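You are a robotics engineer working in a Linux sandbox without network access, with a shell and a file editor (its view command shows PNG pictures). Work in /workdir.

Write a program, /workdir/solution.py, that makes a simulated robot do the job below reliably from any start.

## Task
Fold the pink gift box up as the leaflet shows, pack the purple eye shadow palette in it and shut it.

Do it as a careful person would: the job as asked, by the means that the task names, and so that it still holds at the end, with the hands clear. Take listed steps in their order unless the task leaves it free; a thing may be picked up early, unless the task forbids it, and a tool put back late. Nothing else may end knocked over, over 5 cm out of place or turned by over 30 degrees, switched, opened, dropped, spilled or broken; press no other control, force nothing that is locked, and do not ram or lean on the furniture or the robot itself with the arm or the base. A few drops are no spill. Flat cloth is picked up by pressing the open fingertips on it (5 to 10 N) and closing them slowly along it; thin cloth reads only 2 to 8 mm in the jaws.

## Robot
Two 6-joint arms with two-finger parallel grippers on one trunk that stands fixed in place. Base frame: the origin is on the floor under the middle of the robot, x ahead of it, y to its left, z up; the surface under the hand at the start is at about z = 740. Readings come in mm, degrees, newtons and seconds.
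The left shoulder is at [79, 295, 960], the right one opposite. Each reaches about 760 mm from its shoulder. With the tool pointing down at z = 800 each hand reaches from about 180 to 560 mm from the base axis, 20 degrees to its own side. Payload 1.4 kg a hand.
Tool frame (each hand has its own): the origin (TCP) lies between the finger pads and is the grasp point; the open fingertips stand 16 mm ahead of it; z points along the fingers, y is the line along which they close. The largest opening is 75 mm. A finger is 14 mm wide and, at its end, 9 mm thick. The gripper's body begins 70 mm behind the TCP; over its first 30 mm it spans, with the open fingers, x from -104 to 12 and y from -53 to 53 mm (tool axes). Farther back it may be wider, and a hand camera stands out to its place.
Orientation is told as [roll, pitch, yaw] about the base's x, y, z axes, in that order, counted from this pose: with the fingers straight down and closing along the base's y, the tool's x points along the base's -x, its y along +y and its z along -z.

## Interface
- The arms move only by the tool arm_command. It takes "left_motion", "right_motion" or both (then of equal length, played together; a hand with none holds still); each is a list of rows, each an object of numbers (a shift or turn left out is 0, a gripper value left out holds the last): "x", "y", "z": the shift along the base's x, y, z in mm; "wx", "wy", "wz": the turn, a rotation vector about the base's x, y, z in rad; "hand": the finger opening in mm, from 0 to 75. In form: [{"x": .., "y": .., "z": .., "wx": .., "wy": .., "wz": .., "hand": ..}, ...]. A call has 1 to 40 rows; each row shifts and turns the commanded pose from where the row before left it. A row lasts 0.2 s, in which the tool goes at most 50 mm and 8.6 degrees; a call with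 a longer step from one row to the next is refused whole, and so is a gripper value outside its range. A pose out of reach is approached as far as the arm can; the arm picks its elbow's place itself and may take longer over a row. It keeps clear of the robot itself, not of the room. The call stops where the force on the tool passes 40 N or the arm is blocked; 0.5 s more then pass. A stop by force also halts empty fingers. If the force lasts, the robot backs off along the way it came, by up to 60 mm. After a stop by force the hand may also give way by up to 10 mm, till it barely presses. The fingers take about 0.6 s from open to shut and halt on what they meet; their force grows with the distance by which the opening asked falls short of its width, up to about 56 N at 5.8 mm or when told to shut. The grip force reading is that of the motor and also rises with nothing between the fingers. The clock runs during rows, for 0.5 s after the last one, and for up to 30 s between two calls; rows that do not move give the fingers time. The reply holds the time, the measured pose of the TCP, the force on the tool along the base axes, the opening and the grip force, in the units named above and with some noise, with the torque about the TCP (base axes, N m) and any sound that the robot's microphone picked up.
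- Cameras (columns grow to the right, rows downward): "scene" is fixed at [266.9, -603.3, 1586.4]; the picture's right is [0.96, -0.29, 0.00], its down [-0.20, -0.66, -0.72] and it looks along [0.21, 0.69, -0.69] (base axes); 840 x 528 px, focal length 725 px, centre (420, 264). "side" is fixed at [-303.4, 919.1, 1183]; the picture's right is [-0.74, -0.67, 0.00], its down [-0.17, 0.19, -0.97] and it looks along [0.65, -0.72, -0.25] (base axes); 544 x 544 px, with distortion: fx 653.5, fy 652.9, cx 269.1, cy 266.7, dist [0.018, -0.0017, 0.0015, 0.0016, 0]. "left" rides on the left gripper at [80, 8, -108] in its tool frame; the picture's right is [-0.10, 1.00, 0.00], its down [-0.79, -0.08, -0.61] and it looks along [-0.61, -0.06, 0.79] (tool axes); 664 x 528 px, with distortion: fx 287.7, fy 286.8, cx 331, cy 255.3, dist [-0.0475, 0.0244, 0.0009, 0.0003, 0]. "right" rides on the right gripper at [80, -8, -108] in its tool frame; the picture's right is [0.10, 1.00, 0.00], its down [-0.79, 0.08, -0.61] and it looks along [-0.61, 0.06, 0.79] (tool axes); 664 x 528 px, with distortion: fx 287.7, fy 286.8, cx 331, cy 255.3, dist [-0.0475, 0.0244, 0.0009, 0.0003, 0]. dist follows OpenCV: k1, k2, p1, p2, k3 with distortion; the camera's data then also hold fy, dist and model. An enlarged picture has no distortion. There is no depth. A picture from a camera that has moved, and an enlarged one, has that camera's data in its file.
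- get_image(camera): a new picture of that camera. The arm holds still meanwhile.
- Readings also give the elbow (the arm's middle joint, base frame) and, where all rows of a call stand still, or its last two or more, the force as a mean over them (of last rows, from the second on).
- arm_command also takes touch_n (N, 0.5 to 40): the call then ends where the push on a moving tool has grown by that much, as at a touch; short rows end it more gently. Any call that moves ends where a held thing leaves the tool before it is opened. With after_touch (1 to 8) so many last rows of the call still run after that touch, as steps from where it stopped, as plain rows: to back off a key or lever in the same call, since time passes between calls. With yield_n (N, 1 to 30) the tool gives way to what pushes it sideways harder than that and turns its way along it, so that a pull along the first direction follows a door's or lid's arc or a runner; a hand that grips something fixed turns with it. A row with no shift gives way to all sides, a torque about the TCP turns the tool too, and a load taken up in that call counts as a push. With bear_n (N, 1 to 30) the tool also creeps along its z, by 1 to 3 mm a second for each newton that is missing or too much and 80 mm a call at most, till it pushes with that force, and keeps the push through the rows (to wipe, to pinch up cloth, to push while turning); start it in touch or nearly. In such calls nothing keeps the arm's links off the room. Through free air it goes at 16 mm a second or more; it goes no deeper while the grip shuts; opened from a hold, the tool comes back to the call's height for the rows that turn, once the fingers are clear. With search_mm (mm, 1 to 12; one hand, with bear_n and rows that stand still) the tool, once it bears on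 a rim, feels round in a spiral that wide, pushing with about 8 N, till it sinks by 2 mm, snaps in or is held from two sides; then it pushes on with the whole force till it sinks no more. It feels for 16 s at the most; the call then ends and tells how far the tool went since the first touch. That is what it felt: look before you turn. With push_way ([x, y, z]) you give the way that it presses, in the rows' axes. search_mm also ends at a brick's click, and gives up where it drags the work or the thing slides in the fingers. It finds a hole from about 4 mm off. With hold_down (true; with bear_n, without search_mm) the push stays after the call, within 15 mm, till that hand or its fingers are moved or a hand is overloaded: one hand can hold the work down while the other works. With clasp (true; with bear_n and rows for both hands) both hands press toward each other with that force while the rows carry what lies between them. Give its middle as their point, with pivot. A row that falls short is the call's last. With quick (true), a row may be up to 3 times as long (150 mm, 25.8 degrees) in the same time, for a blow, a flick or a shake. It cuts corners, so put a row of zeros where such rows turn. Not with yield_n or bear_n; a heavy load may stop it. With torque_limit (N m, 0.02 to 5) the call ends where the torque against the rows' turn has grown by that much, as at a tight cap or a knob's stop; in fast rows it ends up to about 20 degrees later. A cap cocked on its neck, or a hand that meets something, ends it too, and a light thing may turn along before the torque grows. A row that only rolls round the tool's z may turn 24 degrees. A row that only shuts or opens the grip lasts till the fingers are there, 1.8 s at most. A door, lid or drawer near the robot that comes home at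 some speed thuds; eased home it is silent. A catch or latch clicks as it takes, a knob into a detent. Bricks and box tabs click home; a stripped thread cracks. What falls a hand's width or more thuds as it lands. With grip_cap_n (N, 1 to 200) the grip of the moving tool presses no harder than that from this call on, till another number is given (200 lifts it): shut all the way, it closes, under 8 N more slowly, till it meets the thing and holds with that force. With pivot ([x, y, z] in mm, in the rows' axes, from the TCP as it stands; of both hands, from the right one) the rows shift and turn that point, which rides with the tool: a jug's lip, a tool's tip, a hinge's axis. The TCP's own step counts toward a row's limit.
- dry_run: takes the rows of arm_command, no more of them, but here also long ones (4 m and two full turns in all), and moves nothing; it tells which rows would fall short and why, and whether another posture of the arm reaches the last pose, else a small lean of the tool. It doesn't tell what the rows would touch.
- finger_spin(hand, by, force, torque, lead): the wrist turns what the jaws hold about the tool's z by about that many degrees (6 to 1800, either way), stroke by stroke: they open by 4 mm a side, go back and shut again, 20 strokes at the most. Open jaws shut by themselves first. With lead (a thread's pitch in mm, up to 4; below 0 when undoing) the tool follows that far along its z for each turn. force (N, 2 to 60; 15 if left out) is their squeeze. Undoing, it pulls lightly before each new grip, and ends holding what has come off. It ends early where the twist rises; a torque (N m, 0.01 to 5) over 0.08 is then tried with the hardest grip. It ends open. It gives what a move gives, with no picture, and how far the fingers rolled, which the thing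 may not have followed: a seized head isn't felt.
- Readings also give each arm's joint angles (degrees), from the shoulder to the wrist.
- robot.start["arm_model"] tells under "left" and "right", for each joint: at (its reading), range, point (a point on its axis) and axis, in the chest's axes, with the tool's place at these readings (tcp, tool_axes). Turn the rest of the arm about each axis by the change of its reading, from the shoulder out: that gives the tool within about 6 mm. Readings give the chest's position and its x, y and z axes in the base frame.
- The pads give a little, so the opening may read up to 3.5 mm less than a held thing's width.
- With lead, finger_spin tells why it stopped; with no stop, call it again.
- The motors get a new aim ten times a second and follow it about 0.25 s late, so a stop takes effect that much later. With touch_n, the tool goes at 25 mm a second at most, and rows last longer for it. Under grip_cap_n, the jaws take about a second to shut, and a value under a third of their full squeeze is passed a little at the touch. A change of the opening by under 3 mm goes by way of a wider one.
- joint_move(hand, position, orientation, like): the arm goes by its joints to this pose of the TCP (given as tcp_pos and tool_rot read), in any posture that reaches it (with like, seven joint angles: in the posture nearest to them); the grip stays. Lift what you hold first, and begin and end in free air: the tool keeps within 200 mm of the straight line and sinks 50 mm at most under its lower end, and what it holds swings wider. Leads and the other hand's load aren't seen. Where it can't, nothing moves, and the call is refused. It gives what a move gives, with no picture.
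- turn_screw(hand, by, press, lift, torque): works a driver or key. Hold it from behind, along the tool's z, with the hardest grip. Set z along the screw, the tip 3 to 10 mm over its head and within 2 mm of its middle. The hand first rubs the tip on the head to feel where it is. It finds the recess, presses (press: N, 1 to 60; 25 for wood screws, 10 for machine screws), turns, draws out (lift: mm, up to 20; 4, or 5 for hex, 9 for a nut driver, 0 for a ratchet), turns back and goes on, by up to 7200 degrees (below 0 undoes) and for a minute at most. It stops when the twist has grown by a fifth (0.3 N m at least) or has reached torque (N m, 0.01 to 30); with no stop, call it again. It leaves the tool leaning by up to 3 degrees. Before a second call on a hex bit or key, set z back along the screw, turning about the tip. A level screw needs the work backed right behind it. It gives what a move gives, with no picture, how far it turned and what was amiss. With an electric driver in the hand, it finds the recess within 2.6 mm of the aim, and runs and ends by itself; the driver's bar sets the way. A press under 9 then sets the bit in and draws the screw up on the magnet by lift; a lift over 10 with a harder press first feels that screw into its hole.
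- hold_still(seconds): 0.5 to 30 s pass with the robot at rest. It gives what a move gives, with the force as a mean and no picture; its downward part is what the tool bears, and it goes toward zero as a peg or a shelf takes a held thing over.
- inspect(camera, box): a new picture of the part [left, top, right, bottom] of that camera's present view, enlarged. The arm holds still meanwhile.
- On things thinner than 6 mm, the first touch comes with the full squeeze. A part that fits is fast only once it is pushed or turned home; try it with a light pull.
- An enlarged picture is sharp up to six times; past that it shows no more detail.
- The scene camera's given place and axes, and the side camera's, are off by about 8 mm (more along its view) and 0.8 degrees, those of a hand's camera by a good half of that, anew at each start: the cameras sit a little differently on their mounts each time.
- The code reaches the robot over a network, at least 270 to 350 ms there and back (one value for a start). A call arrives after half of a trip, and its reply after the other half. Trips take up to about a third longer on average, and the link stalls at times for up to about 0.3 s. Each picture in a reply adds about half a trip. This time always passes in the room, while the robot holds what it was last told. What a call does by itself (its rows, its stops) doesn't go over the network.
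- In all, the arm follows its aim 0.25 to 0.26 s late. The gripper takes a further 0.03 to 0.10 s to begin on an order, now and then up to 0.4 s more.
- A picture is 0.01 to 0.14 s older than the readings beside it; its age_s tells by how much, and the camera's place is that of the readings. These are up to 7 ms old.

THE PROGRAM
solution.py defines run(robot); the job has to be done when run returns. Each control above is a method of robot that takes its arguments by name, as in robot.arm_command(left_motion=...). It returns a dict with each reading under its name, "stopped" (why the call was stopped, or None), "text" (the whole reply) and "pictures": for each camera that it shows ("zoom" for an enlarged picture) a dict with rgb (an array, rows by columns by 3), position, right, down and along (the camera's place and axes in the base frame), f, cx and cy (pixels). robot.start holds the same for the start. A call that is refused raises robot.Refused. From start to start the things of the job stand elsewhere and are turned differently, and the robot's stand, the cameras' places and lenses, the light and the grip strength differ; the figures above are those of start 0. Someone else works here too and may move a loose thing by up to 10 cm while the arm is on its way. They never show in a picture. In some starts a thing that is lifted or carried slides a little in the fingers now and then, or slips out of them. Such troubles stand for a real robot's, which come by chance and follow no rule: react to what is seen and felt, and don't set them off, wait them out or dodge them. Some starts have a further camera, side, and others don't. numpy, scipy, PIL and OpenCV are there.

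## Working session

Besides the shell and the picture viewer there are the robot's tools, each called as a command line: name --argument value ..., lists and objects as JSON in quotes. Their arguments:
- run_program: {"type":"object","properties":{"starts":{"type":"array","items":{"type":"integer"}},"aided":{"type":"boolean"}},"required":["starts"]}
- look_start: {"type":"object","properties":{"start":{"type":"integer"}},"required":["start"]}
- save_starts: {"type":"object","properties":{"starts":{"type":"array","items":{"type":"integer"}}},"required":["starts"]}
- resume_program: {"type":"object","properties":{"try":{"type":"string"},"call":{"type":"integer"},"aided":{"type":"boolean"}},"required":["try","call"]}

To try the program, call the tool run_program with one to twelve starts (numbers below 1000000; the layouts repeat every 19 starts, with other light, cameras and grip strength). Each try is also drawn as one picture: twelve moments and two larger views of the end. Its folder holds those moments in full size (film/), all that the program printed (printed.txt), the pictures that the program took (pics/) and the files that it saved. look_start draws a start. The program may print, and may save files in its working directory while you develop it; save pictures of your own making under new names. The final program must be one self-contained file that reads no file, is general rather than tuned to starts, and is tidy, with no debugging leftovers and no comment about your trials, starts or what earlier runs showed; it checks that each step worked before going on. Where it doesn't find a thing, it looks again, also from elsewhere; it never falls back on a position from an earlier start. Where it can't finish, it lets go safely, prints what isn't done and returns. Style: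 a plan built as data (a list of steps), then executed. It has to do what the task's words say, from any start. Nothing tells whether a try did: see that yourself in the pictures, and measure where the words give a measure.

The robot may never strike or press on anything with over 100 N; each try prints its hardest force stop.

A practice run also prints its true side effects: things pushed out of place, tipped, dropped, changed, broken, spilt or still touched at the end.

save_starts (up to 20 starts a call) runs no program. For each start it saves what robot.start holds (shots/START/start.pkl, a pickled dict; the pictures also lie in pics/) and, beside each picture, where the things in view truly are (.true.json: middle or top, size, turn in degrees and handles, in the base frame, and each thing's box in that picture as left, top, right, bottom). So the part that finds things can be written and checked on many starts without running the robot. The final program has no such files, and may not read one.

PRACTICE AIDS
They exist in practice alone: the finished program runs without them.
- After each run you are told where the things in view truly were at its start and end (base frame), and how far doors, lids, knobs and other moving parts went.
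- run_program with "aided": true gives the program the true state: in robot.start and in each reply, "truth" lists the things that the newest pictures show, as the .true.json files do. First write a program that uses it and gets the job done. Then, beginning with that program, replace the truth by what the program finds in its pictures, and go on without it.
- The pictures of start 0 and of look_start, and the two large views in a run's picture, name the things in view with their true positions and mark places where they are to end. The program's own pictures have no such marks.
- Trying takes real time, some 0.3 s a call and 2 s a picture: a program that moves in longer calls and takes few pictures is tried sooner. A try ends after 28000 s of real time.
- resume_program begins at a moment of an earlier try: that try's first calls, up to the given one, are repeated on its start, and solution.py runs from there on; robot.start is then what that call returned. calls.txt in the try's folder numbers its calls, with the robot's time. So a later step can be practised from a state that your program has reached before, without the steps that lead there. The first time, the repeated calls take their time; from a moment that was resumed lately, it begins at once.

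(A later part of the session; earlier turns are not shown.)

```bash
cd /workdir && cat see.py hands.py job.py
```

```text
from track import *

FINGER_ENDS = np.array([(x, y, 0) for x in (-7, 7) for y in (-8, 8)])
ZOOM = {"left": (370, 294), "right": (265, 211)}
PICTURE = vec(664, 528)


class Eyes:
    """What is known of the box and the palette, and the ways to find it out."""

    def __init__(self, body):
        self.robot, self.arms = body.robot, body.arms
        self.box = self.palette = self.room = None
        self.angles, self.moved = dict.fromkeys(HINGES, 0.0), set()
        self.fix = {hand: np.eye(4) for hand in HANDS}
        self.shots, self.touches = [], []

    def base(self):
        return flat(self.box)

    def middle(self):
        return apply(self.base(), MIDDLE)[:2]

    def curl(self):
        """How far the inner wall is turned against the front wall."""
        return self.angles["top"] + self.angles["inner"]

    def camera(self, hand):
        return self.arms[hand].pose() @ self.arms[hand].camera()

    def view(self, camera):
        view = View(self.robot.get_image(camera=camera)["pictures"][camera])
        if camera in HANDS:
            view.pose = self.camera(camera)
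        return view

    def close_view(self, hand):
        """An enlarged picture of the box from a hand's camera."""
        lens, size, pose = self.robot.start["pictures"][hand], vec(*ZOOM[hand]), self.camera(hand)
        P = apply(inv(pose) @ self.base(), (CORNERS @ frames(self.angles).transpose(0, 2, 1))[..., :3].reshape(-1, 3))
        uv = lens["f"] * P[:, :2] / np.maximum(P[:, 2:], 1) + (lens["cx"], lens["cy"])
        corner = np.clip((uv.min(0) + uv.max(0) - size) / 2, 0, PICTURE - size).round()
        box = [int(side) for side in np.r_[corner, corner + size]]
        view = View(self.robot.inspect(camera=hand, box=box)["pictures"]["zoom"])
        view.pose = pose @ self.fix[hand]
        return view

    def find_blank(self, cameras=("scene", "left", "right")):
        """Finds the flat blank anywhere on the table."""
        found = []
        for camera in cameras:
            found += search_table([self.view(camera)], self.angles)
            if found[-1][0] > 0.9:
                break
        score, place = max(found, key=first)
        if score > 0.7:
            self.box = place
        return score > 0.7

    def find_box(self):
        """Follows the box from where it was; failing that, searches the table for it."""
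        views = [self.close_view(hand) for hand in HANDS]
        fits = [track(views, self.box, self.angles, self.moved)]
        self.show("fit", views, fits[0])
        if fits[0][0] < 0.92:
            fits.append(track(views, fits[0][1], self.angles, HINGES))
        if max(map(first, fits)) < 0.88:
            wide = [self.view(hand) for hand in HANDS]
            guesses = [track(wide, place, self.angles, self.moved) for _, place in search_table(wide, self.angles, 3)]
            known, self.box = self.box, max(guesses, key=first)[1]
            fits.append(track([self.close_view(hand) for hand in HANDS], self.box, self.angles, self.moved))
            self.box = known
        quality, place, angles = max(fits, key=first)
        if quality > 0.75:
            self.box, self.angles, self.moved = vec(*place[:2], wrap(place[2])), angles, set()
        return quality > 0.75

    def find_palette(self):
        """Finds the palette in the box or on the table, and notes where the table is free."""
        for camera in ("right", "scene", "left"):
            table = TableView(self.view(camera))
            in_box = camera == "right" and self.angles["back"] > 30 and table.palette_share(self.box) > 0.25
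            self.palette = self.box.copy() if in_box else table.find_palette()
            if self.palette is not None:
                self.room = table.room(self.palette)
                return True
        return False

    def room_for(self, place):
        """How much room the palette, and the hand that holds it, would have at a place."""
        distances = []
        for plan, half in zip(self.room, (PALETTE[:2] + (0, 8), (100, 40))):
            x, y = np.int32((rim_of(place, half) - AREA[:2]) / CELL).T
            distances.append(plan[y.clip(0, plan.shape[0] - 1), x.clip(0, plan.shape[1] - 1)].min())
        return min(distances[0], 10 + 2 * distances[1])

    def survey(self, hand, view):
        """Measures the hand camera's pose over the flat blank and keeps it for the calibration."""
        arm = self.arms[hand]
        correction, covariance = align(view, self.box, (15.0, 4.0), (40, 30, 15, 8, 4, 3))
        if correction is not None:
            weight = np.linalg.inv(np.linalg.cholesky(covariance + np.diag(np.repeat((0.5, 0.15), 3) ** 2)))
            self.shots.append((hand, arm.q.copy(), arm.levers(arm.q)[1], inv(self.base()) @ view.pose @ correction, weight))

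    def calibrate(self):
        """Fits the errors of both arms to the surveyed camera poses and the touches; returns what each still misses."""
        arms, guess = self.arms, self.box

        def split(x):
            return {h: CAL_MEAN + CAL_SPREAD * part for h, part in zip(HANDS, np.split(x[3:], 2))}, guess + x[:3] * (20, 20, 5)

        def misses(x):
            cal, box = split(x)
            seen = [weight @ untwist(inv(flat(box) @ pose) @ arms[h].true_pose(q, load, cal[h]) @ arms[h].camera(cal[h]))
                    for h, q, load, pose, weight in self.shots]
            felt = [[2 * (apply(arms[h].true_pose(q, load, cal[h]), FINGER_ENDS)[:, 2].min() - TABLE - CARD)]
                    for h, q, load in self.touches]
            return seen + felt

        start = np.concatenate([np.zeros(3)] + [(arms[h].cal - CAL_MEAN) / CAL_SPREAD for h in HANDS])
        x = least_squares(lambda x: np.concatenate(misses(x) + [x]), start, max_nfev=6).x
        cal, self.box = split(x)
        for hand in HANDS:
            arms[hand].recalibrate(cal[hand])
        return np.array([np.linalg.norm(miss) for miss in misses(x)])

    def fix_cameras(self):
        """Takes out what error is left of the resting cameras' poses."""
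        for hand in HANDS:
            correction = align(self.close_view(hand), self.box, (1.0, 0.3), (15, 8, 4, 3))[0]
            if correction is not None:
                self.fix[hand] = self.fix[hand] @ correction

    def show(self, *a): pass
from see import *

OTHER = {"left": "right", "right": "left"}
REST = {"left": shift(340, 330, 985) @ rz(-80) @ ry(-10) @ DOWN,
        "right": shift(330, -255, 1010) @ rz(78) @ ry(-22) @ DOWN}
LOOKOUTS = (shift(90, 0, 0), shift(-10, -50, 30), shift(40, 50, 30))


class Hands:
    """Moves of the arms that all of the work shares."""

    def __init__(self, body, eyes):
        self.body, self.eyes, self.arms = body, eyes, body.arms

    def go(self, hand, *ways, cap=None):
        return self.body.move(cap, **{hand: ways})

    def fly(self, hand, *ways):
        return self.body.free(**{hand: ways})

    def must(self, cap=None, **ways):
        """A move of one hand or both that has to get through."""
        if not self.body.move(cap, **ways):
            raise Trouble("a move was stopped")

    def best_roll(self, hand, poses):
        """Of the two ways round to set the fingers across a crease, the one that suits the arm."""
        return max((rz(roll) @ DOWN for roll in (90, -90)), key=lambda G: min(self.arms[hand].margin(T @ G) for T in poses))

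    def route(self, hand, T, opening=None, height=None):
        """Way points up, over (turning the wrist the way its range allows) and down to a pose."""
        arm, ways = self.arms[hand], []
        height = height or (815 if self.eyes.angles["back"] < 10 else 900)

        def above(P):
            for pull in np.arange(0, 0.3, 0.02):
                U = shift(*(arm.root[:2, 3] - P[:2, 3]) * pull, max(0, height - P[2, 3])) @ P
                for out in (0, 20, 40, 60):
                    if arm.margin(shift(out) @ U) > 1:
                        return shift(out) @ U
            raise Trouble("there is no way for the %s arm" % hand)

        step = gap(arm.goal, T)
        if np.linalg.norm(step[:2]) >= 25 or np.linalg.norm(step[3:]) >= 40:
            ways.append(Way(above(arm.goal), speed=150))
            start, end = (arm.plan(above(P), np.zeros(6))[0] for P in (arm.goal, T))
            for q in np.linspace(start, end, int(np.abs(end - start).max() // 15) + 2)[1:]:
                ways.append(Way(above(arm.true_pose(q, arm.levers(q)[1])), opening=opening, speed=200))
        return ways + [Way(T, opening=opening, speed=120)]

    def travel(self, hand, T, opening=None, height=None):
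        if not self.fly(hand, *self.route(hand, T, opening, height)):
            raise Trouble("the %s arm was stopped on its way" % hand)

    def can_pass(self, hand, start, *poses):
        try:
            return self.body.allows(hand, self.route(hand, start) + [Way(T) for T in poses])
        except Trouble:
            return False

    def hover(self, hand, spot, lean):
        """Closed fingertips come to stand just over a spot of the blank; returns their pose on it."""
        place = self.eyes.base() @ twist((*spot, CARD + 1, -lean, 0, 0))
        T = max((place @ rz(turn) @ DOWN for turn in (0, 180)), key=self.arms[hand].margin)
        self.travel(hand, shift(z=10) @ T, 0)
        return T

    def pinch(self, hand, T, opening):
        """Closes the fingers gently on a standing piece of card."""
        self.go(hand, Way(T, opening=opening), Way(T, opening=9, time=0.8), Way(T, opening=0, time=0.4), cap=200)
        if self.arms[hand].width < 0.7:
            raise Trouble("the fingers missed the card")

    def let_go(self):
        """Eases off, opens the fingers and draws both hands back."""
        for hand, arm in self.arms.items():
            T = arm.pose()
            if T[2, 3] > 900:
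                continue
            back = max((T @ shift(z=-40), shift(z=40) @ T, T @ shift(z=-20)), key=lambda U: min(2, arm.margin(U)))
            with suppress(Trouble, self.body.robot.Refused):
                self.go(hand, Way(T, speed=100), Way(T, opening=min(75, arm.width + 22), time=0.6), cap=200)
                self.fly(hand, Way(back))

    def rest(self, offset=np.eye(4)):
        """Brings both hands to the places from which they watch the work."""
        for attempt in range(4):
            try:
                for hand in sorted(HANDS, key=lambda h: self.arms[h].goal[2, 3], reverse=attempt % 2 == 0):
                    if np.abs(gap(self.arms[hand].goal, offset @ REST[hand])).max() > 0.5 or self.arms[hand].opening != 75:
                        self.travel(hand, offset @ REST[hand], 75)
                return
            except (Trouble, self.body.robot.Refused):
                self.let_go()
        raise Trouble("the arms cannot get back")

    def search(self, find, what):
        """Looks for something from the resting places and, failing that, from elsewhere."""
        for offset in (np.eye(4), *LOOKOUTS):
            self.rest(offset)
            if find():
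                return self.rest()
        raise Trouble("%s is nowhere to be seen" % what)

    def reach_blank(self):
        """A hand comes to stand over the flat blank; returns the hand, its pose on the card and the way to slide it."""
        B, options = self.eyes.base(), []
        path = np.r_[CENTRE - self.eyes.middle(), 0]
        for (hand, arm), y, lean in product(self.arms.items(), (0, 78, 150, -78), (0, 12, 24)):
            spot = apply(B, (0, y, CARD))
            T = shift(*spot) @ rz(heading(spot - arm.root[:3, 3])) @ ry(-lean) @ DOWN
            margin = min(arm.margin(shift(*part * path + (0, 0, z)) @ T) for part in (0, 1) for z in (-15, 60))
            options.append((min(20, margin) - lean / 4 - abs(y - 40) / 20, hand, T))
        for _, hand, T in sorted(options, key=first, reverse=True):
            if self.can_pass(hand, shift(z=45) @ T, T, shift(*path) @ T):
                self.travel(hand, shift(z=45) @ T, 0)
                return hand, T, path
        raise Trouble("no hand reaches the blank")

    def drag(self):
        """Presses the flat blank with closed fingertips and slides it to the middle of the workplace."""
        before = self.eyes.middle()
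        hand, T, path = self.reach_blank()
        if self.eyes.find_blank(("scene",)) and np.linalg.norm(self.eyes.middle() - before) > 30:
            self.rest()
            hand, T, path = self.reach_blank()
        arm, press = self.arms[hand], vec(0, 0, -8)
        for _ in range(2):
            self.must(**{hand: [Way(T), Way(T, press)]})
            T[2, 3] = arm.pose()[2, 3]
        self.show("press", hand, self.eyes.base())
        pull = press + 3.6 * path / np.linalg.norm(path)
        self.go(hand, Way(T, pull), Way(shift(*path) @ T, pull))
        T = arm.pose()
        self.go(hand, Way(T, speed=100))
        self.fly(hand, Way(shift(z=40) @ T, speed=100))

    def survey_poses(self, hand, dice):
        """Varied postures from which a hand's camera has the blank in view."""
        arm, poses = self.arms[hand], []
        while len(poses) < 8:
            T = shift(*vec(365, 130 if hand == "left" else 50) + dice.uniform(-70, 70, 2), dice.uniform(790, 850))
            T = T @ rx(dice.uniform(-30, 30)) @ ry(dice.uniform(-25, 10)) @ rz(dice.uniform(-130, 130)) @ DOWN
            eye, along = (T @ arm.mount)[:3, 3], (T @ arm.mount)[:3, 2]
            seen = eye[:2] - 0.6 * along[:2] * (eye[2] - TABLE) / along[2]
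            if arm.margin(T) > 10 and eye[2] > 850 and eye[0] > 230 and np.linalg.norm(seen - CENTRE) < 130:
                poses.append(T)
        return sorted(poses, key=lambda T: arm.solve(T)[5])

    def touch(self, hand):
        """Feels the height of the flat blank, lightly and then hard."""
        arm, spot = self.arms[hand], apply(self.eyes.base(), MIDDLE) + (10, -55, CARD)
        T = shift(*spot) @ rz(heading(spot - arm.root[:3, 3])) @ ry(-12) @ DOWN
        self.travel(hand, shift(z=15) @ T, 0)
        self.must(**{hand: [Way(T, speed=40)]})
        for force in (6, 12, 22):
            self.must(**{hand: [Way(T, (0, 0, -force))]})
            self.eyes.touches.append((hand, arm.q.copy(), arm.strain()))
        self.go(hand, Way(T, speed=100))
        self.fly(hand, Way(shift(z=20) @ T, speed=100))

    def measure_arms(self):
        """Looks at the flat blank from many postures and touches it, to learn where the hands truly are."""
        eyes, dice = self.eyes, np.random.RandomState(1)
        eyes.shots, eyes.touches = [], []
        for hand in HANDS:
            self.arms[hand].recalibrate(CAL_MEAN)
            for T in self.survey_poses(hand, dice):
                self.travel(hand, T, 75)
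                eyes.survey(hand, eyes.view(hand))
            self.rest()
        if min(sum(shot[0] == hand for shot in eyes.shots) for hand in HANDS) < 5 or eyes.calibrate().max() > 8:
            raise Trouble("the pictures of the blank do not agree")
        self.rest()
        for hand in HANDS:
            eyes.survey(hand, eyes.close_view(hand))
        for hand in HANDS:
            self.touch(hand)
            self.rest()
        misses = eyes.calibrate()
        self.show("cal", len(misses), misses.max().round(1), eyes.box, misses[-6:], *[self.arms[h].cal[[8, 24]] for h in HANDS])
        if misses.max() > 8:
            raise Trouble("the touches and the pictures do not agree")
        self.rest()
        eyes.fix_cameras()

    def show(self, *a): pass
from skills import *

FOR_SIDES, FOR_FRONT_EARS = vec(382, 113, 45), vec(336, 46, 19)
FOR_BACK_EARS, FOR_LID = vec(370, 108, -13), vec(376, 50, -5)


def clearance(place):
    """How far a palette that lies so stays from all the places that the blank will cover."""
    P = rim_of(place, PALETTE)
    distances = [np.linalg.norm(P - CENTRE, axis=1).min() - 205]
    for box in (FOR_FRONT_EARS, FOR_BACK_EARS, FOR_LID):
        out = np.abs((P - box[:2]) @ rz(box[2])[:2, :2] - (0, 43)) - (82, 194)
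        distances.append(np.where(out.max(1) > 0, np.linalg.norm(out.clip(0), axis=1), out.max(1)).min())
    return min(distances)


class Job(Folder):
    """The steps that need a choice, and the tests of whether a step is done."""

    def __init__(self, body, eyes):
        super().__init__(body, eyes)
        self.measured = self.squeezed = self.locked = False
        self.first_side = None

    def look(self, palette=False):
        self.search(self.eyes.find_box if self.measured else self.eyes.find_blank, "the box")
        if palette:
            self.search(self.eyes.find_palette, "the palette")
        self.show("LOOK")

    def at(self, place):
        return np.linalg.norm((self.eyes.box - place)[:2]) < 18 and abs(wrap(self.eyes.box[2] - place[2])) < 6

    def centred(self):
        return np.linalg.norm(self.eyes.middle() - CENTRE) < 30

    def measure(self):
        self.measure_arms()
        self.measured = True

    def can_carry(self, place, goal, most_lean, spare=3):
        return any(self.palette_grips(place, goal, most_lean, spare))

    def palette_clear(self):
        return clearance(self.eyes.palette) > 4 and self.can_carry(self.eyes.palette, FOR_LID, 20)

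    def park_palette(self):
        """Lays the palette on bare table that the blank will not need, within easy reach."""
        now, options = self.eyes.palette, []
        for place in np.array(list(product(range(330, 580, 10), range(-260, -30, 10), range(0, 180, 20))), float):
            room = min(clearance(place), self.eyes.room_for(place))
            options.append((min(room, 35) - np.linalg.norm((place - now)[:2]) / 50, room, place))
        options.sort(key=first, reverse=True)
        for least, lean in ((12, 10), (12, 20), (6, 20)):
            for _, room, place in options:
                if room > least and self.can_carry(place, FOR_LID, lean, 8) and self.can_carry(now, place, 30):
                    self.show("park", place, room)
                    return self.carry(place)
        raise Trouble("there is no free place for the palette")

    def far_side(self):
        """The side that lies further from the robot at first: the table is sure to be under it."""
        self.first_side = self.first_side or max(("sideL", "sideR"), key=lambda name: self.hinge(name)[0, 3])
        return self.first_side

    def front_rolled(self):
        return self.eyes.angles["front"] > 80 and self.eyes.curl() > 160

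    def lock_front(self):
        """Does what the front wall needs next: rolling over, pressing home, or squeezing once more."""
        press, self.squeezed = self.squeezed and self.front_rolled(), False
        if press:
            self.press_front()
            self.locked = self.body.clicks > 0
            self.eyes.angles.update(fearL=90, fearR=90)
            return
        if self.eyes.angles["front"] < 75:
            self.roll()
        else:
            self.squeeze_front()
        self.squeezed = True

    def pack(self):
        self.carry(self.eyes.box, CARD)

    def packed(self):
        return np.linalg.norm((self.eyes.palette - self.eyes.box)[:2]) < 10

    def shut(self):
        return self.eyes.angles["back"] > 80 and self.eyes.angles["back"] + self.eyes.angles["lid"] > 176


Step = namedtuple("Step", "what act done tries place palette", defaults=(None, False))


def bent(name, least):
    return lambda job: job.eyes.angles[name] >= least


def folding(what, name, to, least, place):
    return Step(what, lambda job: job.fold(name, to), bent(name, least), 12, place)


def turning(what, name, to, least, place):
    return Step(what, lambda job: job.turn_ear(name, to), bent(name, least), 4, place)


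PLAN = [
    Step("slide the blank to the middle", Job.drag, Job.centred, 6),
    Step("measure the arms", Job.measure, lambda job: job.measured, 3),
    Step("put the palette aside", Job.park_palette, Job.palette_clear, 6, palette=True),
    Step("fold the first side up", lambda job: job.fold(job.far_side(), 153), lambda job: bent(job.far_side(), 76)(job), 12),
    folding("fold the left side up", "sideL", 153, 76, FOR_SIDES),
    folding("fold the right side up", "sideR", 153, 76, FOR_SIDES),
    turning("turn the left front ear in", "fearL", 135, 70, FOR_FRONT_EARS),
    turning("turn the right front ear in", "fearR", 135, 70, FOR_FRONT_EARS),
    turning("turn the left back ear in", "bearL", 156, 84, FOR_BACK_EARS),
    turning("turn the right back ear in", "bearR", 156, 84, FOR_BACK_EARS),
    Step("lift the inner wall", Job.lift_inner, lambda job: job.eyes.curl() >= 11, 7, FOR_BACK_EARS),
    Step("raise the front wall", Job.shovel, bent("front", 28), 3, FOR_BACK_EARS),
    Step("crease the top of the front wall", Job.nip, lambda job: job.eyes.curl() >= 48, 3, FOR_LID),
    Step("roll the front wall over the ears and click it home", Job.lock_front, lambda job: job.locked and job.front_rolled(), 14, FOR_LID),
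    folding("crease the left wing", "wingL", 160, 86, FOR_LID),
    folding("crease the right wing", "wingR", 160, 86, FOR_LID),
    folding("crease the flap", "flap", 115, 56, FOR_LID),
    Step("raise the back wall", Job.raise_lid, bent("back", 15), 3, FOR_LID),
    Step("stand the back wall up", Job.stand_back, bent("back", 40), 3),
    Step("pack the palette", Job.pack, Job.packed, 6, palette=True),
    Step("shut the lid", Job.shut_lid, Job.shut, 4),
]


def carry_out(job, step):
    """Tries a step till a look shows that it is done, first bringing the box to where the arms can do it."""
    tries = moves = 0
    if job.eyes.box is None or step.palette:
        job.look(step.palette)
    while not step.done(job):
        if tries == step.tries or moves == 10:
            raise Trouble("it did not work in %d tries" % tries)
        try:
            if step.place is None or job.at(step.place):
                tries += 1
                job.show("step", step.what)
                step.act(job)
            else:
                moves += 1
                job.show("move", step.place)
                job.repose(step.place)
        except (Trouble, job.body.robot.Refused) as trouble:
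            print("%s: %s" % (step.what, trouble))
            job.show("TROUBLE", trouble)
            job.let_go()
        job.look(step.palette)


def execute(job, plan):
    for number, step in enumerate(plan):
        try:
            carry_out(job, step)
        except (Trouble, job.body.robot.Refused) as trouble:
            job.let_go()
            print("Stopped, because %s. Not done: %s." % (trouble, "; ".join(left.what for left in plan[number:])))
            return
    print("The box is folded, the palette is in it and the lid is shut.")


def run(robot):
    body = Body(robot)
    execute(Job(body, Eyes(body)), PLAN)
```

```bash
cd /workdir && cat skills.py
```

```text
from hands import *

Flap = namedtuple("Flap", "crease outward width")
FLAPS = {"sideR": Flap((76.5, 0), 0, 43), "sideL": Flap((-76.5, 0), 180, 43),
         "wingR": Flap((72, 163), 0, 35), "wingL": Flap((-72, 163), 180, 35),
         "flap": Flap((0, 202.5), 90, 34.2), "inner": Flap((0, -103), -90, 44),
         "front": Flap((0, -56.6), -90, 43.1), "back": Flap((0, 56.6), 90, 42.8)}
FRONT, STRIP, BACK, LID = 43.1, 6.6, 42.8, 103.1
FINGER = 8
FACE = CARD / 2


def ray(angle):
    """The direction of a panel that is turned up by this angle, in its crease's frame."""
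    return vec(cosd(angle), 0, sind(angle))


class Folder(Hands):
    """The ways of bending the card. Each works in the frame of a crease: x outward, y along it, z up."""

    def hinge(self, name):
        return self.eyes.base() @ shift(*FLAPS[name].crease, FACE) @ rz(FLAPS[name].outward)

    def fold(self, name, to):
        """Bends a side, a wing or the flap further, in the way that its present angle allows."""
        self.eyes.moved.add(name)
        rest = max(0, self.eyes.angles[name])
        if rest < 33:
            self.prise(name, rest)
        else:
            self.crease(name, rest, to)

    def prise(self, name, rest, span=76, most_tilt=48, start=38, end=90, speed=35, hand="left"):
        """One fingertip stands on the card while the other takes the flap's edge and rolls it up."""
        arm, H, width = self.arms[hand], self.hinge(name), FLAPS[name].width
        edge, lift = width * cosd(rest), max(width * sind(rest) - 1, 0)
        anchor, level, error, wide = edge - span, -2.3, 0, span - 1
        G = self.best_roll(hand, [H @ shift(anchor + 30, 0, z) @ ry(-t) for z, t in ((FACE, 0), (20, min(42, most_tilt)))])

        def stand(tilt, opening, z=FACE, x=None):
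            return H @ shift(anchor if x is None else x, 0, z) @ ry(-tilt - error) @ shift(FINGER + opening / 2) @ G

        def press(T, force, at, hold_back=0, **options):
            return Way(T, H[:3, :3] @ vec(-hold_back, 0, -force), at=apply(H, (anchor + at, 0, FACE)), **options)

        def hook(angle, x):
            corner = width * ray(angle) - FACE * ray(angle + 90) - (x, 0, FACE)
            tilt = min(most_tilt, heading(corner[::2]) - np.degrees(np.arcsin(lift / np.linalg.norm(corner))))
            return tilt, corner @ ray(tilt) - FINGER

        most_tilt = next((t for t in range(most_tilt, 20, -3) if arm.margin(stand(t, 45, x=anchor + 5), 18 * PRESS) > 2), 20)
        self.travel(hand, stand(level, wide, 12 + lift), wide)
        self.must(**{hand: [Way(stand(level, wide, 1), speed=30), press(stand(level, wide, 1), 12, 32)]})
        error = np.clip(np.degrees(np.arcsin(H[:3, 0] @ arm.pose()[:3, 2])) - level, -3, 3)
        apart, near = stand(level, wide), stand(level, span - FINGER)
        self.go(hand, press(apart, 16, 12), press(apart, 16, 12, opening=0), press(near, 16, 9, time=1.2), cap=7)
        least = max(0, round(hook(end, edge - FINGER - arm.width)[1] - 8)) if name == "flap" and rest > 5 else 0
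        for _ in range(2):
            if self.go(hand, press(near, 23, 6, 3), press(near, 23, 6, 3, opening=least, time=0.4), cap=15 if rest < 5 else 12):
                break
        self.show("shut", hand, H, name)
        if arm.width < span - 24:
            raise Trouble("the fingers missed the edge")
        anchor = edge - FINGER - arm.width
        stroke = [hook(angle, anchor) for angle in (np.linspace(3, start, 4) if rest < 5 else np.linspace(rest + 3, end, 6))]
        self.go(hand, *[press(stand(t, w), min(22, 11 / sind(max(t, 5))), 2, 3, speed=speed) for t, w in stroke])
        self.show("roll", hand, H, name)
        T = arm.pose()
        self.go(hand, Way(arm.goal, arm.push, opening=75), Way(T, speed=100), cap=200)
        self.fly(hand, Way(shift(z=25) @ T, speed=100), Way(stand(0, 75, 55, -25), speed=100))

    def crease(self, name, rest, to, hand="left"):
        """One fingertip stands on the card while the other draws the half-raised flap over toward it."""
        H, width = self.hinge(name), FLAPS[name].width
        anchor = max(-50, width * cosd(rest) - 76)
        G = self.best_roll(hand, [H @ shift(anchor + 30, 0, FACE) @ ry(-tilt) for tilt in (0, 20)])

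        def draw(angle, clear=0, time=0):
            tilt = np.interp(angle - min(rest, 65), (0, 35), (3, 20))
            foot = -FACE * ray(angle + 90) - (anchor, 0, FACE)
            contact = min(width, -(foot @ ray(tilt + 90)) / (ray(angle) @ ray(tilt + 90)))
            opening = min(75, max((foot + r * ray(angle)) @ ray(tilt) for r in (contact, width)) - FINGER + clear)
            at = apply(H, (anchor + 2 + np.interp(angle, (90, 160), (0, 0.25)) * (opening + 6), 0, FACE))
            T = H @ shift(anchor, 0, FACE) @ ry(-tilt) @ shift(FINGER + opening / 2) @ G
            push = H[:3, :3] @ vec(-1, 0, -np.interp(angle, (50, 75), (20, 15)))
            return Way(T, push, opening=round(opening), at=at, time=time)

        start, back = draw(rest, 14), 0.58 * to
        self.travel(hand, shift(z=width + 8) @ start.T, start.opening)
        self.must(200, **{hand: [Way(start.T, speed=50), start]})
        self.must(**{hand: [start, draw(rest, time=1)] + [draw(angle, time=0.8) for angle in np.linspace(rest, to, 7)[1:]]})
        self.show("over", hand, H, name)
        self.body.wait(8)
        self.go(hand, *[draw(angle, time=0.4) for angle in np.linspace(to, back, 4)[1:]], draw(back, 12, 0.4))
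        self.go(hand, Way(draw(back, 12).T, speed=100))
        self.fly(hand, Way(draw(back, 12).T @ shift(z=-48), speed=100))

    def turn_ear(self, name, to):
        """Pinches an ear and turns it in with the wrist, while the other hand holds the blank down."""
        self.eyes.moved.add(name)
        at_back, side = name.startswith("b"), 1 if name.endswith("R") else -1
        hand, holder, end = ("left", "right", 1) if at_back else ("right", "left", -1)
        B, rest, back = self.eyes.base(), self.eyes.angles[name] + 2, 0.58 * to + 3
        H = B @ shift(side * 76.5, end * 53.2, FACE) @ ry(side * 3)
        leaning = shift(*B[:3, 0] * side * 32 * sind(87 - self.eyes.angles["side" + name[-1]]))

        def grip(angle, roll, z=19):
            return H @ rz(end * (90 + side * angle)) @ shift(52 if roll and at_back else 42, 0, z) @ rz(roll) @ DOWN

        roll = max((0, 180), key=lambda r: min(self.arms[hand].margin(grip(angle, r)) for angle in np.linspace(rest, to, 9)))
        K = self.hover(holder, (25, 150), 20) if holder == "left" else self.hover(holder, (0, -120), -20)
        self.travel(hand, leaning @ grip(rest, roll, 58), 36)
        self.body.settle(hand, 2)
        self.pinch(hand, leaning @ grip(rest, roll), 36)
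        self.show("pinch", hand, B, name, "side" + name[-1])
        turn = [Way(grip(angle, roll), speed=100) for angle in np.linspace(rest + 18, to, 9)]
        self.must(**{holder: [Way(K, speed=40), Way(K, 12 * PRESS)],
                     hand: [Way(leaning @ grip(rest, roll), time=1.2), Way(grip(rest, roll))] + turn})
        self.show("bent", hand, B, name, "side" + name[-1])
        self.body.wait(7)
        self.go(hand, *[Way(grip(angle, roll), speed=100) for angle in np.linspace(to - 10, back, 5)])
        self.body.free(**{holder: [Way(K, speed=100), Way(shift(z=10) @ K)],
                          hand: [Way(grip(back, roll), opening=26, time=0.6), Way(grip(back, roll, 58), speed=100)]})

    def lift_inner(self):
        """Lifts the inner wall's edge off the table, far enough for a finger to get under it."""
        self.eyes.moved.add("inner")
        self.prise("inner", max(0, self.eyes.curl()), span=73, most_tilt=27, start=48, end=52, speed=30)

    def shovel(self, to=72, hand="right", holder="left"):
        """One fingertip goes under the lifted inner wall and raises the whole front."""
        self.eyes.moved |= {"front", "inner"}
        H, curl, hold, rest = self.hinge("front"), self.eyes.curl(), vec(0, 0, -20), 0.575 * (to - 13)
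        R, G = H[:3, :3], self.best_roll(hand, [H @ shift(x, 0, z) @ ry(50) for x, z in ((100, 10), (0, 70))])

        def tip(x, z, push=(0, 0, 0), time=0):
            return Way(H @ shift(x, 0, z) @ ry(50) @ shift(-27) @ G, push, time=time)

        def arc(wall, strain):
            inner = wall + curl + 0.6 * strain
            x, _, z = FRONT * ray(wall) + STRIP * ray(wall + 0.3 * strain) + 18 * ray(inner) - FACE * ray(inner + 90)
            force = 11.6 * strain / np.interp(inner, (35, 50, 130), (85, 67, 63))
            return tip(x, max(z, 5), R @ ray(wall + 90 + 0.4 * (inner - wall)) * force, 0.6)

        K = self.hover(holder, (0, 2), 25)
        self.travel(hand, tip(106, 14).T, 54)
        self.body.settle(hand, 1.5)
        self.must(**{holder: [Way(K, speed=40), Way(K, hold)], hand: [tip(103, 4.6, (0, 0, -2))]})
        lifting = [tip(76, 4.6, R @ vec(-1, 0, -1), 0.8)] + [arc(a, min(a, 0.425 * a + 7.5)) for a in np.linspace(8, to, 9)]
        self.must(**{hand: lifting, holder: self.resisting(K, lifting)})
        self.show("up", hand, H, "inner", "fearL", "fearR")
        self.body.wait(5)
        self.must(**{hand: [arc(a, a - rest) for a in np.linspace(to, rest, 4)[1:]], holder: [Way(K, hold, time=1.8)]})
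        self.body.free(**{hand: [Way(shift(*R @ vec(45, 0, 8)) @ self.arms[hand].goal, speed=100)],
                          holder: [Way(K, speed=100), Way(shift(z=10) @ K)]})

    @staticmethod
    def resisting(K, ways):
        """Way points of the hand that holds the base down against these of the other."""
        return [Way(K, vec(0, 0, -20) - way.push[:3] * (0.4, 0.4, 0), time=way.time) for way in ways]

    def front_angles(self, front, curl):
        """The front wall's angle and curl; seen end-on they are vague, so near the usual ones these weigh more."""
        seen, usual = vec(self.eyes.angles["front"], self.eyes.curl()), vec(front, curl)
        return usual + 0.25 * (seen - usual) if (np.abs(seen - usual) < (7, 16)).all() else seen

    def nip(self, hand="right"):
        """Pinches the inner wall together with the narrow top strip, and bends the strip's own crease."""
        self.eyes.moved |= {"front", "inner"}
        arm, H, (front, curl) = self.arms[hand], self.hinge("front"), self.front_angles(47.5, 18)
        start, back = front + curl, min(front + 58, 102)
        G = self.best_roll(hand, [H @ shift(35, 0, z) @ ry(90 - a) for a, z in ((start, 30), (100, 15))]) @ shift(8)

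        def grip(wall, inner, off=0):
            return H @ shift(*FRONT * ray(wall)) @ ry(90 - inner) @ shift(z=off + 1) @ G

        def turn(wall, inner, force, speed=60):
            return Way(grip(wall, inner), H[:3, :3] @ vec(0.1, 0, -1) * force, moment=-H[:3, 1] * 20 * force, speed=speed)

        to = next((a for a in range(118, 90, -2) if arm.margin(grip(12, a), turn(12, a, 20).push) > 2), 90)
        self.travel(hand, grip(front, start, 56), 32)
        self.go(hand, Way(grip(front, start, 16)))
        self.body.settle(hand)
        self.pinch(hand, grip(front, start), 32)
        self.show("pinch", hand, H, "inner")
        bend = zip((25, 15, 10, 10), np.linspace(start + 15, to, 4), (16, 20, 20, 16))
        self.must(**{hand: [turn(front - 8, start + 6, 12)] + [turn(*point, 70) for point in bend]})
        self.show("bent %d" % to, hand, H, "inner")
        self.body.wait(5)
        self.go(hand, Way(grip(front - 4, back), PRESS, speed=70), Way(grip(front - 4, back), opening=40, time=0.6))
        self.fly(hand, Way(grip(front, back, 56), speed=100))

    def roll(self, wall=85, hand="right", holder="left"):
        """One fingertip backs the front wall, the other curls the inner wall over, and they close on both."""
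        self.eyes.moved |= {"front", "inner"}
        H, start = self.hinge("front"), min(100, self.front_angles(38, 64)[1])
        R, top = H[:3, :3], curled(start)["top"]
        G = self.best_roll(hand, [H @ shift(x, 0, z) @ ry(tilt) for x, z, tilt in ((50, 40, 50), (0, 15, 0))])

        def tips(upper, tilt, opening, on_upper=np.zeros(3), on_lower=np.zeros(3), time=0.5):
            push = np.r_[R @ (on_upper + on_lower), R @ np.cross(ray(180 - tilt) * opening / 2, on_upper - on_lower)]
            return Way(H @ shift(*upper) @ ry(tilt) @ shift(opening / 2) @ G, push, opening=round(opening), time=time)

        def backing(angle):
            return 29 * ray(angle) - FACE * ray(angle + 90)

        def raising(angle, moment):
            share = np.interp(angle, (74, 85), (0, 0.8))
            forces = ray(angle + start + 90) * (1 - share) * moment / 55, vec(-1, 0, -0.2) * share * moment / 29
            return tips(backing(angle) + 40 * ray(128), 52, 40, *forces, time=0.7)

        def curling(curl):
            strip = np.interp(curl - start, (0, 45), (top, 88))
            upper = FRONT * ray(wall) + STRIP * ray(wall + strip) + 26 * ray(wall + curl) - FACE * ray(wall + curl + 90)
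            apart = upper - backing(wall)
            tilt = max(4, heading((-apart[0], apart[2])))
            opening = apart @ ray(wall + 90) / cosd(tilt - 90 + wall)
            on_upper = ray(wall + curl + 90) * min(1, (curl - start) / 50) * 230 / 26
            support = max(0, 190 + np.cross(upper, on_upper)[1]) / ((upper - opening * ray(180 - tilt)) @ ray(wall))
            on_lower = support * (ray(wall + 90) - ray(wall) * np.interp(curl, (95, 120), (0.2, 0.55)))
            return tips(upper, tilt, opening, on_upper, on_lower)

        def down(force):
            return Way(H @ shift(-12, 0, 8) @ G, force * PRESS[:3], moment=-H[:3, 1] * 20 * force, opening=30, time=0.8)

        self.travel(hand, tips(vec(72, 0, 25) + 40 * ray(128), 52, 40).T, 40)
        self.body.settle(hand, 1.5)
        K = self.hover(holder, (0, 2), 25)
        self.must(200, **{holder: [Way(K, speed=40), Way(K, 20 * PRESS)]})
        up = [Way(tips(vec(44, 0, 24) + 40 * ray(128), 52, 40).T, time=0.8), raising(64, 70), raising(74, 135), raising(wall, 190)]
        for ways in (up, [curling(curl) for curl in np.linspace(start + 8, 112, 5)]):
            self.must(**{hand: ways, holder: self.resisting(K, ways)})
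            self.show("curl", hand, H, "inner", "fearL", "fearR", "sideL", "sideR")
        self.go(holder, Way(K, speed=100))
        self.fly(holder, Way(K @ shift(z=-50)), Way(shift(*R @ vec(-50, 0, 0)) @ K @ shift(z=-50), speed=150))
        self.go(hand, curling(123.5), curling(135), down(5))
        self.show("curl", hand, H, "inner", "fearL", "fearR", "sideL", "sideR")
        for force in (11, 17):
            if (inv(H) @ self.arms[hand].pose())[2, 3] > 20:
                self.go(hand, down(force))
                self.show("harder", hand, H, "inner", "fearL", "fearR", "sideL", "sideR")
        self.clinch(hand, H, G)

    def clinch(self, hand, H, G):
        """Squeezes the front wall and the inner wall together and eases off, so that the tabs drop into their slots."""
        arm = self.arms[hand]
        for opening in (20, 13, 9, 5.5, 9, 5.5, 9, 13):
            self.go(hand, Way(H @ shift(FACE - max(opening, 9.6) / 2, 0, 6) @ G, opening=opening, time=0.8))
            self.show("clinch", hand, H, "inner")
        self.go(hand, Way(arm.goal, opening=24, time=1))
        self.fly(hand, Way(shift(z=70) @ arm.goal))

    def squeeze_front(self, hand="right"):
        """The front stands and its inner wall hangs over the ears: closes the fingers on both."""
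        self.eyes.moved |= {"front", "inner"}
        H = self.hinge("front")
        G = self.best_roll(hand, [H @ shift(-20, 0, z) for z in (6, 80)])
        self.travel(hand, H @ shift(-11, 0, 65) @ G, 36)
        self.body.settle(hand)
        down = [Way(H @ shift(-12, 0, z) @ G, (0, 0, -force), moment=-H[:3, 1] * 100, opening=opening, time=0.8)
                for z, opening, force in ((22, 32, 7), (8, 30, 5))]
        self.must(200, **{hand: [Way(H @ shift(-11, 0, 30) @ G, opening=36)] + down})
        self.clinch(hand, H, G)

    def press_front(self, hand="right"):
        """Presses on top of the rolled front wall, which clicks its tabs home."""
        self.eyes.moved |= {"front", "inner"}
        H = self.hinge("front")
        T = H @ shift(-5, 0, 45) @ self.best_roll(hand, [H @ shift(z=45)])
        self.travel(hand, shift(z=15) @ T, 0)
        self.body.settle(hand)
        self.go(hand, Way(T, speed=40), Way(T, 23 * PRESS, time=2.4))
        self.show("press", hand, H, "inner")
        self.go(hand, Way(T, speed=100))
        self.fly(hand, Way(shift(z=35) @ T))

    def raise_lid(self, hand="left", holder="right"):
        """Pinches the standing flap and swings the lid, with the back wall, up by it."""
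        self.eyes.moved |= {"back", "flap"}
        H, flap = self.hinge("back"), self.eyes.angles["flap"]

        def on_flap(back, flap, off=14):
            return H @ ry(-back) @ shift(BACK + LID) @ ry(90 - flap) @ shift(z=off)

        def swing(back, moment):
            T = on_flap(back, flap - min(10, back / 6)) @ G
            return Way(T, H[:3, :3] @ ray(back + 90) * moment / (BACK + LID), speed=80)

        G = self.best_roll(hand, [on_flap(0, flap), on_flap(55, flap - 10)])
        to = next((a for a in range(55, 34, -3) if self.arms[hand].margin(swing(a, 200).T, swing(a, 200).push) > 3), 34)
        start, rest = max(0, self.eyes.angles["back"]), 0.52 * to
        self.travel(hand, on_flap(start, flap, 55) @ G, 40)
        self.pinch(hand, on_flap(start, flap) @ G, 40)
        K = self.hover(holder, (0, 0), -26)
        self.must(**{holder: [Way(K, speed=40), Way(K, 14 * PRESS)]})
        self.must(**{hand: [swing(a, 200) for a in np.linspace(start + 8, to, 6)]})
        self.show("up %d" % to, hand, H, "back", "lid", "flap")
        self.body.wait(3)
        self.must(**{hand: [swing(a, 0) for a in np.linspace(to, rest, 4)[1:]] + [Way(on_flap(rest, flap) @ G, opening=40, time=0.6)]})
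        self.body.free(**{hand: [Way(on_flap(rest, flap, 50) @ G, speed=100)],
                          holder: [Way(K, speed=100), Way(K @ shift(z=-50), speed=100)]})

    def lid_pusher(self, hand, opening):
        """Makes way points of fingertips on the outside of the lid: the upper one leads, then both lie flat on it."""
        H = self.hinge("back")
        G = self.best_roll(hand, [H @ shift(x, 0, z) @ ry(tilt) for x, z, tilt in ((150, 40, 45), (20, 110, 45), (-40, 45, 0))])

        def push(back, lid, spot, force=0, drag=0, clear=0, at=None, **options):
            slope = back + lid
            hinge = BACK * ray(back) - (FACE + clear) * ray(slope + 90)
            T = H @ shift(*hinge + spot * ray(slope)) @ ry(min(180 - slope, 45)) @ shift(FINGER + opening / 2) @ G
            force = H[:3, :3] @ (ray(slope + 90) - drag * ray(slope)) * force
            return Way(T, force, at=apply(H, hinge + (at or spot) * ray(slope)), opening=opening, **options)

        return push

    def stand_back(self, hand="left", holder="right"):
        """Pushes the lid from behind till the back wall stands upright, while the other hand holds the base."""
        self.eyes.moved |= {"back", "flap"}
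        push, start, lid = self.lid_pusher(hand, 0), self.eyes.angles["back"], self.eyes.angles["lid"]

        def spot(back):
            return np.interp(back, (45, 85), (92, 70))

        behind = push(start, lid, spot(start), clear=15).T
        self.travel(hand, behind @ shift(z=-25), 0)
        K = self.hover(holder, (0, 0), -26)
        self.must(**{holder: [Way(K, speed=40), Way(K, 14 * PRESS)], hand: [Way(behind)]})
        up = [push(a, lid, spot(a), min(220, 6 * (a - start)) / (43 + spot(a)), 0.3, time=0.6) for a in np.linspace(start, 90, 7)]
        self.must(**{hand: up + [push(90, lid + 8, spot(90), 2.5, 0.3, time=0.6)]})
        self.show("upright", hand, self.hinge("back"), "back", "lid", "flap")
        self.body.wait(8)
        away = push(50, lid, spot(50), clear=15)
        self.must(**{hand: [push(a, lid, spot(a), (a - 50) / 25, time=0.6) for a in (80, 65, 50)] + [away]})
        self.body.free(**{hand: [Way(away.T @ shift(z=-25), speed=100)],
                          holder: [Way(K, speed=100), Way(K @ shift(z=-50), speed=100)]})

    def shut_lid(self, hand="left"):
        """Lays open fingertips flat on the lid and presses it level, once its flap is inside the box."""
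        self.eyes.moved |= {"back", "lid"}
        push, back, lid = self.lid_pusher(hand, 50), self.eyes.angles["back"], self.eyes.angles["lid"]

        def iron(slope, force, moment, forward, time=0.8):
            return push(90, 90 - slope, 67, force, (sind(slope) - forward / force) / cosd(slope), at=moment / force, time=time)

        if back + lid < 155:
            self.tuck(hand, push, iron)
        else:
            self.travel(hand, push(90, min(90, back + lid - 90), 67, clear=15).T, 50)
        self.go(hand, iron(3, 12, 550, 1), iron(0, 15, 760, 0))
        self.body.wait(2)
        self.show("held", hand, self.hinge("back"), "back", "lid", "flap")
        self.go(hand, push(90, 90, 67, speed=100))
        self.fly(hand, push(90, 90, 67, clear=45))

    def tuck(self, hand, push, iron, up=27, bent=110):
        """One hand lowers the lid; the other first keeps the box from sliding and then tucks the flap in."""
        H, other, (back, lid, flap) = self.hinge("back"), OTHER[hand], map(self.eyes.angles.get, ("back", "lid", "flap"))
        R, G = H[:3, :3], self.best_roll(other, [H @ shift(-121, 0, 5) @ ry(-45), H @ shift(-110, 0, 70) @ ry(-24)])
        stop, behind = H @ shift(-121, 0, 4.2) @ ry(-45) @ G, push(back, lid, 67, clear=15).T

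        def on_flap(slope, flap, force, clear=0, spot=26, **options):
            way = 180 - slope + flap
            point = BACK * ray(90) + LID * ray(180 - slope) + spot * ray(way) - (FACE + clear) * ray(way + 90)
            return Way(H @ shift(*point) @ ry(-24) @ shift(-FINGER) @ G, R @ ray(-12) * force, **options)

        self.travel(other, shift(*R @ vec(-6, 0, 10)) @ stop, 0)
        self.body.settle(other)
        self.travel(hand, behind @ shift(z=-35), 50)
        self.must(**{other: [Way(stop, speed=40), Way(stop, 14 * PRESS)], hand: [Way(behind)]})
        ways = [push(a, lid, 67, min(200, 4.5 * (a - back)) / 110, 0.45, time=0.7) for a in np.linspace(back, 90, 4)[1:]]
        for slope, *load in ((76, 3.8, 255, 3.3), (60, 3.6, 240, 2.3), (45, 4, 225, 1.8), (35, 6, 220, 2)):
            ways += [iron(slope, *load, 0.9)] * int(slope < 85 - lid)
        self.must(200, **{hand: ways + [iron(up, 10, 220, 2.2, 0.9)]})
        self.show("lower", "lid", H)
        self.go(other, Way(stop, speed=100))
        self.fly(other, Way(shift(*R @ vec(-20, 0, 30)) @ stop, speed=100), on_flap(up, flap, 0, 12, speed=120))
        self.body.settle(other)
        force = 4.2 * (bent - min(flap, 70)) / 26
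        stroke = list(zip(np.linspace(flap, bent, 4), np.linspace(0, force, 4)))
        self.must(**{other: [on_flap(up, a, f, time=0.7) for a, f in stroke], hand: [iron(up, 10, 170, 2.2 + f / 2, 0.7) for _, f in stroke]})
        self.show("tuck", "lid", H)
        for _ in range(3):
            lag = R[:, 0] @ gap(self.arms[other].pose(), self.arms[other].goal)[:3]
            if lag < 1.5:
                break
            force += min(2.5, lag / 2)
            self.must(**{other: [on_flap(up, bent, force, time=0.6)], hand: [iron(up, 10, 170, 2.2 + force / 2, 0.6)]})
            self.show("more", "lid", H)
        for extra in (0.5, 2.5, 4.5):
            self.must(**{other: [on_flap(slope, bent, force + extra, spot=spot, time=0.8) for slope, spot in ((22, 26), (17, 21))],
                         hand: [iron(slope, 10, 240, 2.2 + force / 2) for slope in (21, 14.5)]})
            self.show("sink", "lid", H)
            if heading(-(R.T @ self.arms[hand].pose()[:3, 2])[::-2]) < 17:
                break
        else:
            raise Trouble("the flap did not go in")
        self.must(**{other: [on_flap(17, bent - 8, 0, spot=18, time=0.8), on_flap(17, bent - 8, 0, 15, 1, time=0.6)],
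                     hand: [iron(12, 10, 330, 2), iron(9, 10, 380, 1.5, 0.6)]})
        self.show("in", "lid", H)
        self.go(other, Way(shift(*R @ vec(-45, 0, 10)) @ self.arms[other].goal, speed=100))

    def repose(self, goal):
        """Pinches a standing side and slides the box toward a place, as far as one wrist can."""
        turn, (start, end) = wrap(goal[2] - self.eyes.box[2]), (apply(flat(p), MIDDLE) for p in (self.eyes.box, goal))
        moves, options = [shift(*start + u * (end - start)) @ rz(u * turn) @ shift(*-start) for u in np.linspace(0, 1, 21)], []
        for name, (hand, arm), roll in product(("sideL", "sideR"), self.arms.items(), (90, -90)):
            rest, path = self.eyes.angles[name], []
            G = self.hinge(name) @ ry(90 - min(90, rest + 4)) @ shift(z=24) @ rz(roll) @ DOWN
            if rest < 50 or arm.margin(G @ shift(z=-40)) < 4:
                continue
            for T in (shift(z=3) @ move @ G for move in moves):
                if min(arm.margin(T), arm.margin(T @ shift(z=-40))) < 4 or path and abs(arm.solve(T)[5] - arm.solve(path[-1])[5]) > 60:
                    break
                path.append(T)
            options += [(n + min(map(arm.margin, path[:n])) / 100, hand, G, path[:n]) for n in range(len(path), 2, -5)]
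        for _, hand, G, path in sorted(options, key=first, reverse=True):
            if self.can_pass(hand, G @ shift(z=-35), G, *path[::3], path[-1], path[-1] @ shift(z=-40)):
                break
        else:
            raise Trouble("no hand can move the box")
        self.travel(hand, G @ shift(z=-35), 40)
        self.pinch(hand, G, 40)
        B, T = moves[len(path) - 1] @ self.eyes.base(), shift(z=-3) @ path[-1]
        self.must(**{hand: [Way(P, speed=100) for P in path]})
        self.eyes.box = vec(*B[:2, 3], heading(B[:2, 0]))
        self.body.settle(hand, 2)
        self.go(hand, Way(T, time=0.4), Way(T, opening=40, time=0.6))
        self.fly(hand, Way(T @ shift(z=-40), speed=100))

    def palette_grips(self, place, goal, most_lean=30, spare=3):
        """The right hand's poses for taking the palette at one place and leaving it at another, the most upright first."""
        arm = self.arms["right"]
        for lean, roll, turn in product((0, 10, -10, 20, -18, 30), (0, 180), (0, 180)):
            G = rz(roll) @ shift(z=4 + abs(lean) / 8) @ ry(-lean) @ DOWN
            ends = flat(place) @ G, flat(goal) @ rz(turn) @ G
            if abs(lean) <= most_lean and min(arm.margin(shift(z=z) @ T) for T in ends for z in (0, 60)) > spare:
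                yield ends

    def reach_palette(self, goal, hand="right"):
        """The open hand comes to stand over the palette, and makes sure that it still lies there."""
        for _ in range(3):
            place = self.eyes.palette
            for take, leave in self.palette_grips(place, goal):
                if all(self.can_pass(hand, shift(z=45) @ T, T) for T in (take, leave)):
                    break
            else:
                raise Trouble("the palette is out of reach")
            self.travel(hand, shift(z=50) @ take, 75)
            seen = TableView(self.eyes.view(hand)).find_palette()
            self.show("palette", None if seen is None else (seen - place).round(1))
            if seen is None:
                break
            if np.linalg.norm((seen - place)[:2]) < 7 and abs(wrap(2 * (seen - place)[2])) < 16:
                return take, leave
            self.eyes.palette = seen
        raise Trouble("the palette is not where it was")

    def carry(self, goal, floor=0, hand="right"):
        """Picks the palette up across its width and lays it down elsewhere."""
        arm, (take, leave) = self.arms[hand], self.reach_palette(goal)
        self.go(hand, Way(shift(z=30) @ take))
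        self.body.settle(hand)
        self.must(25, **{hand: [Way(take), Way(take, opening=0, time=1)]})
        self.show("grip", hand, flat(self.eyes.palette))
        for T in (shift(z=floor) @ leave, take):
            if not 48 < arm.width < 58:
                raise Trouble("the fingers do not hold the palette")
            with suppress(Trouble, self.body.robot.Refused):
                self.travel(hand, shift(z=55) @ T, height=TABLE + 62)
                break
        self.body.settle(hand)
        self.go(hand, Way(T, speed=40))
        self.show("down", hand, T)
        self.go(hand, Way(T, opening=66, time=0.8), cap=200)
        self.fly(hand, Way(shift(z=60) @ T, speed=80))
```

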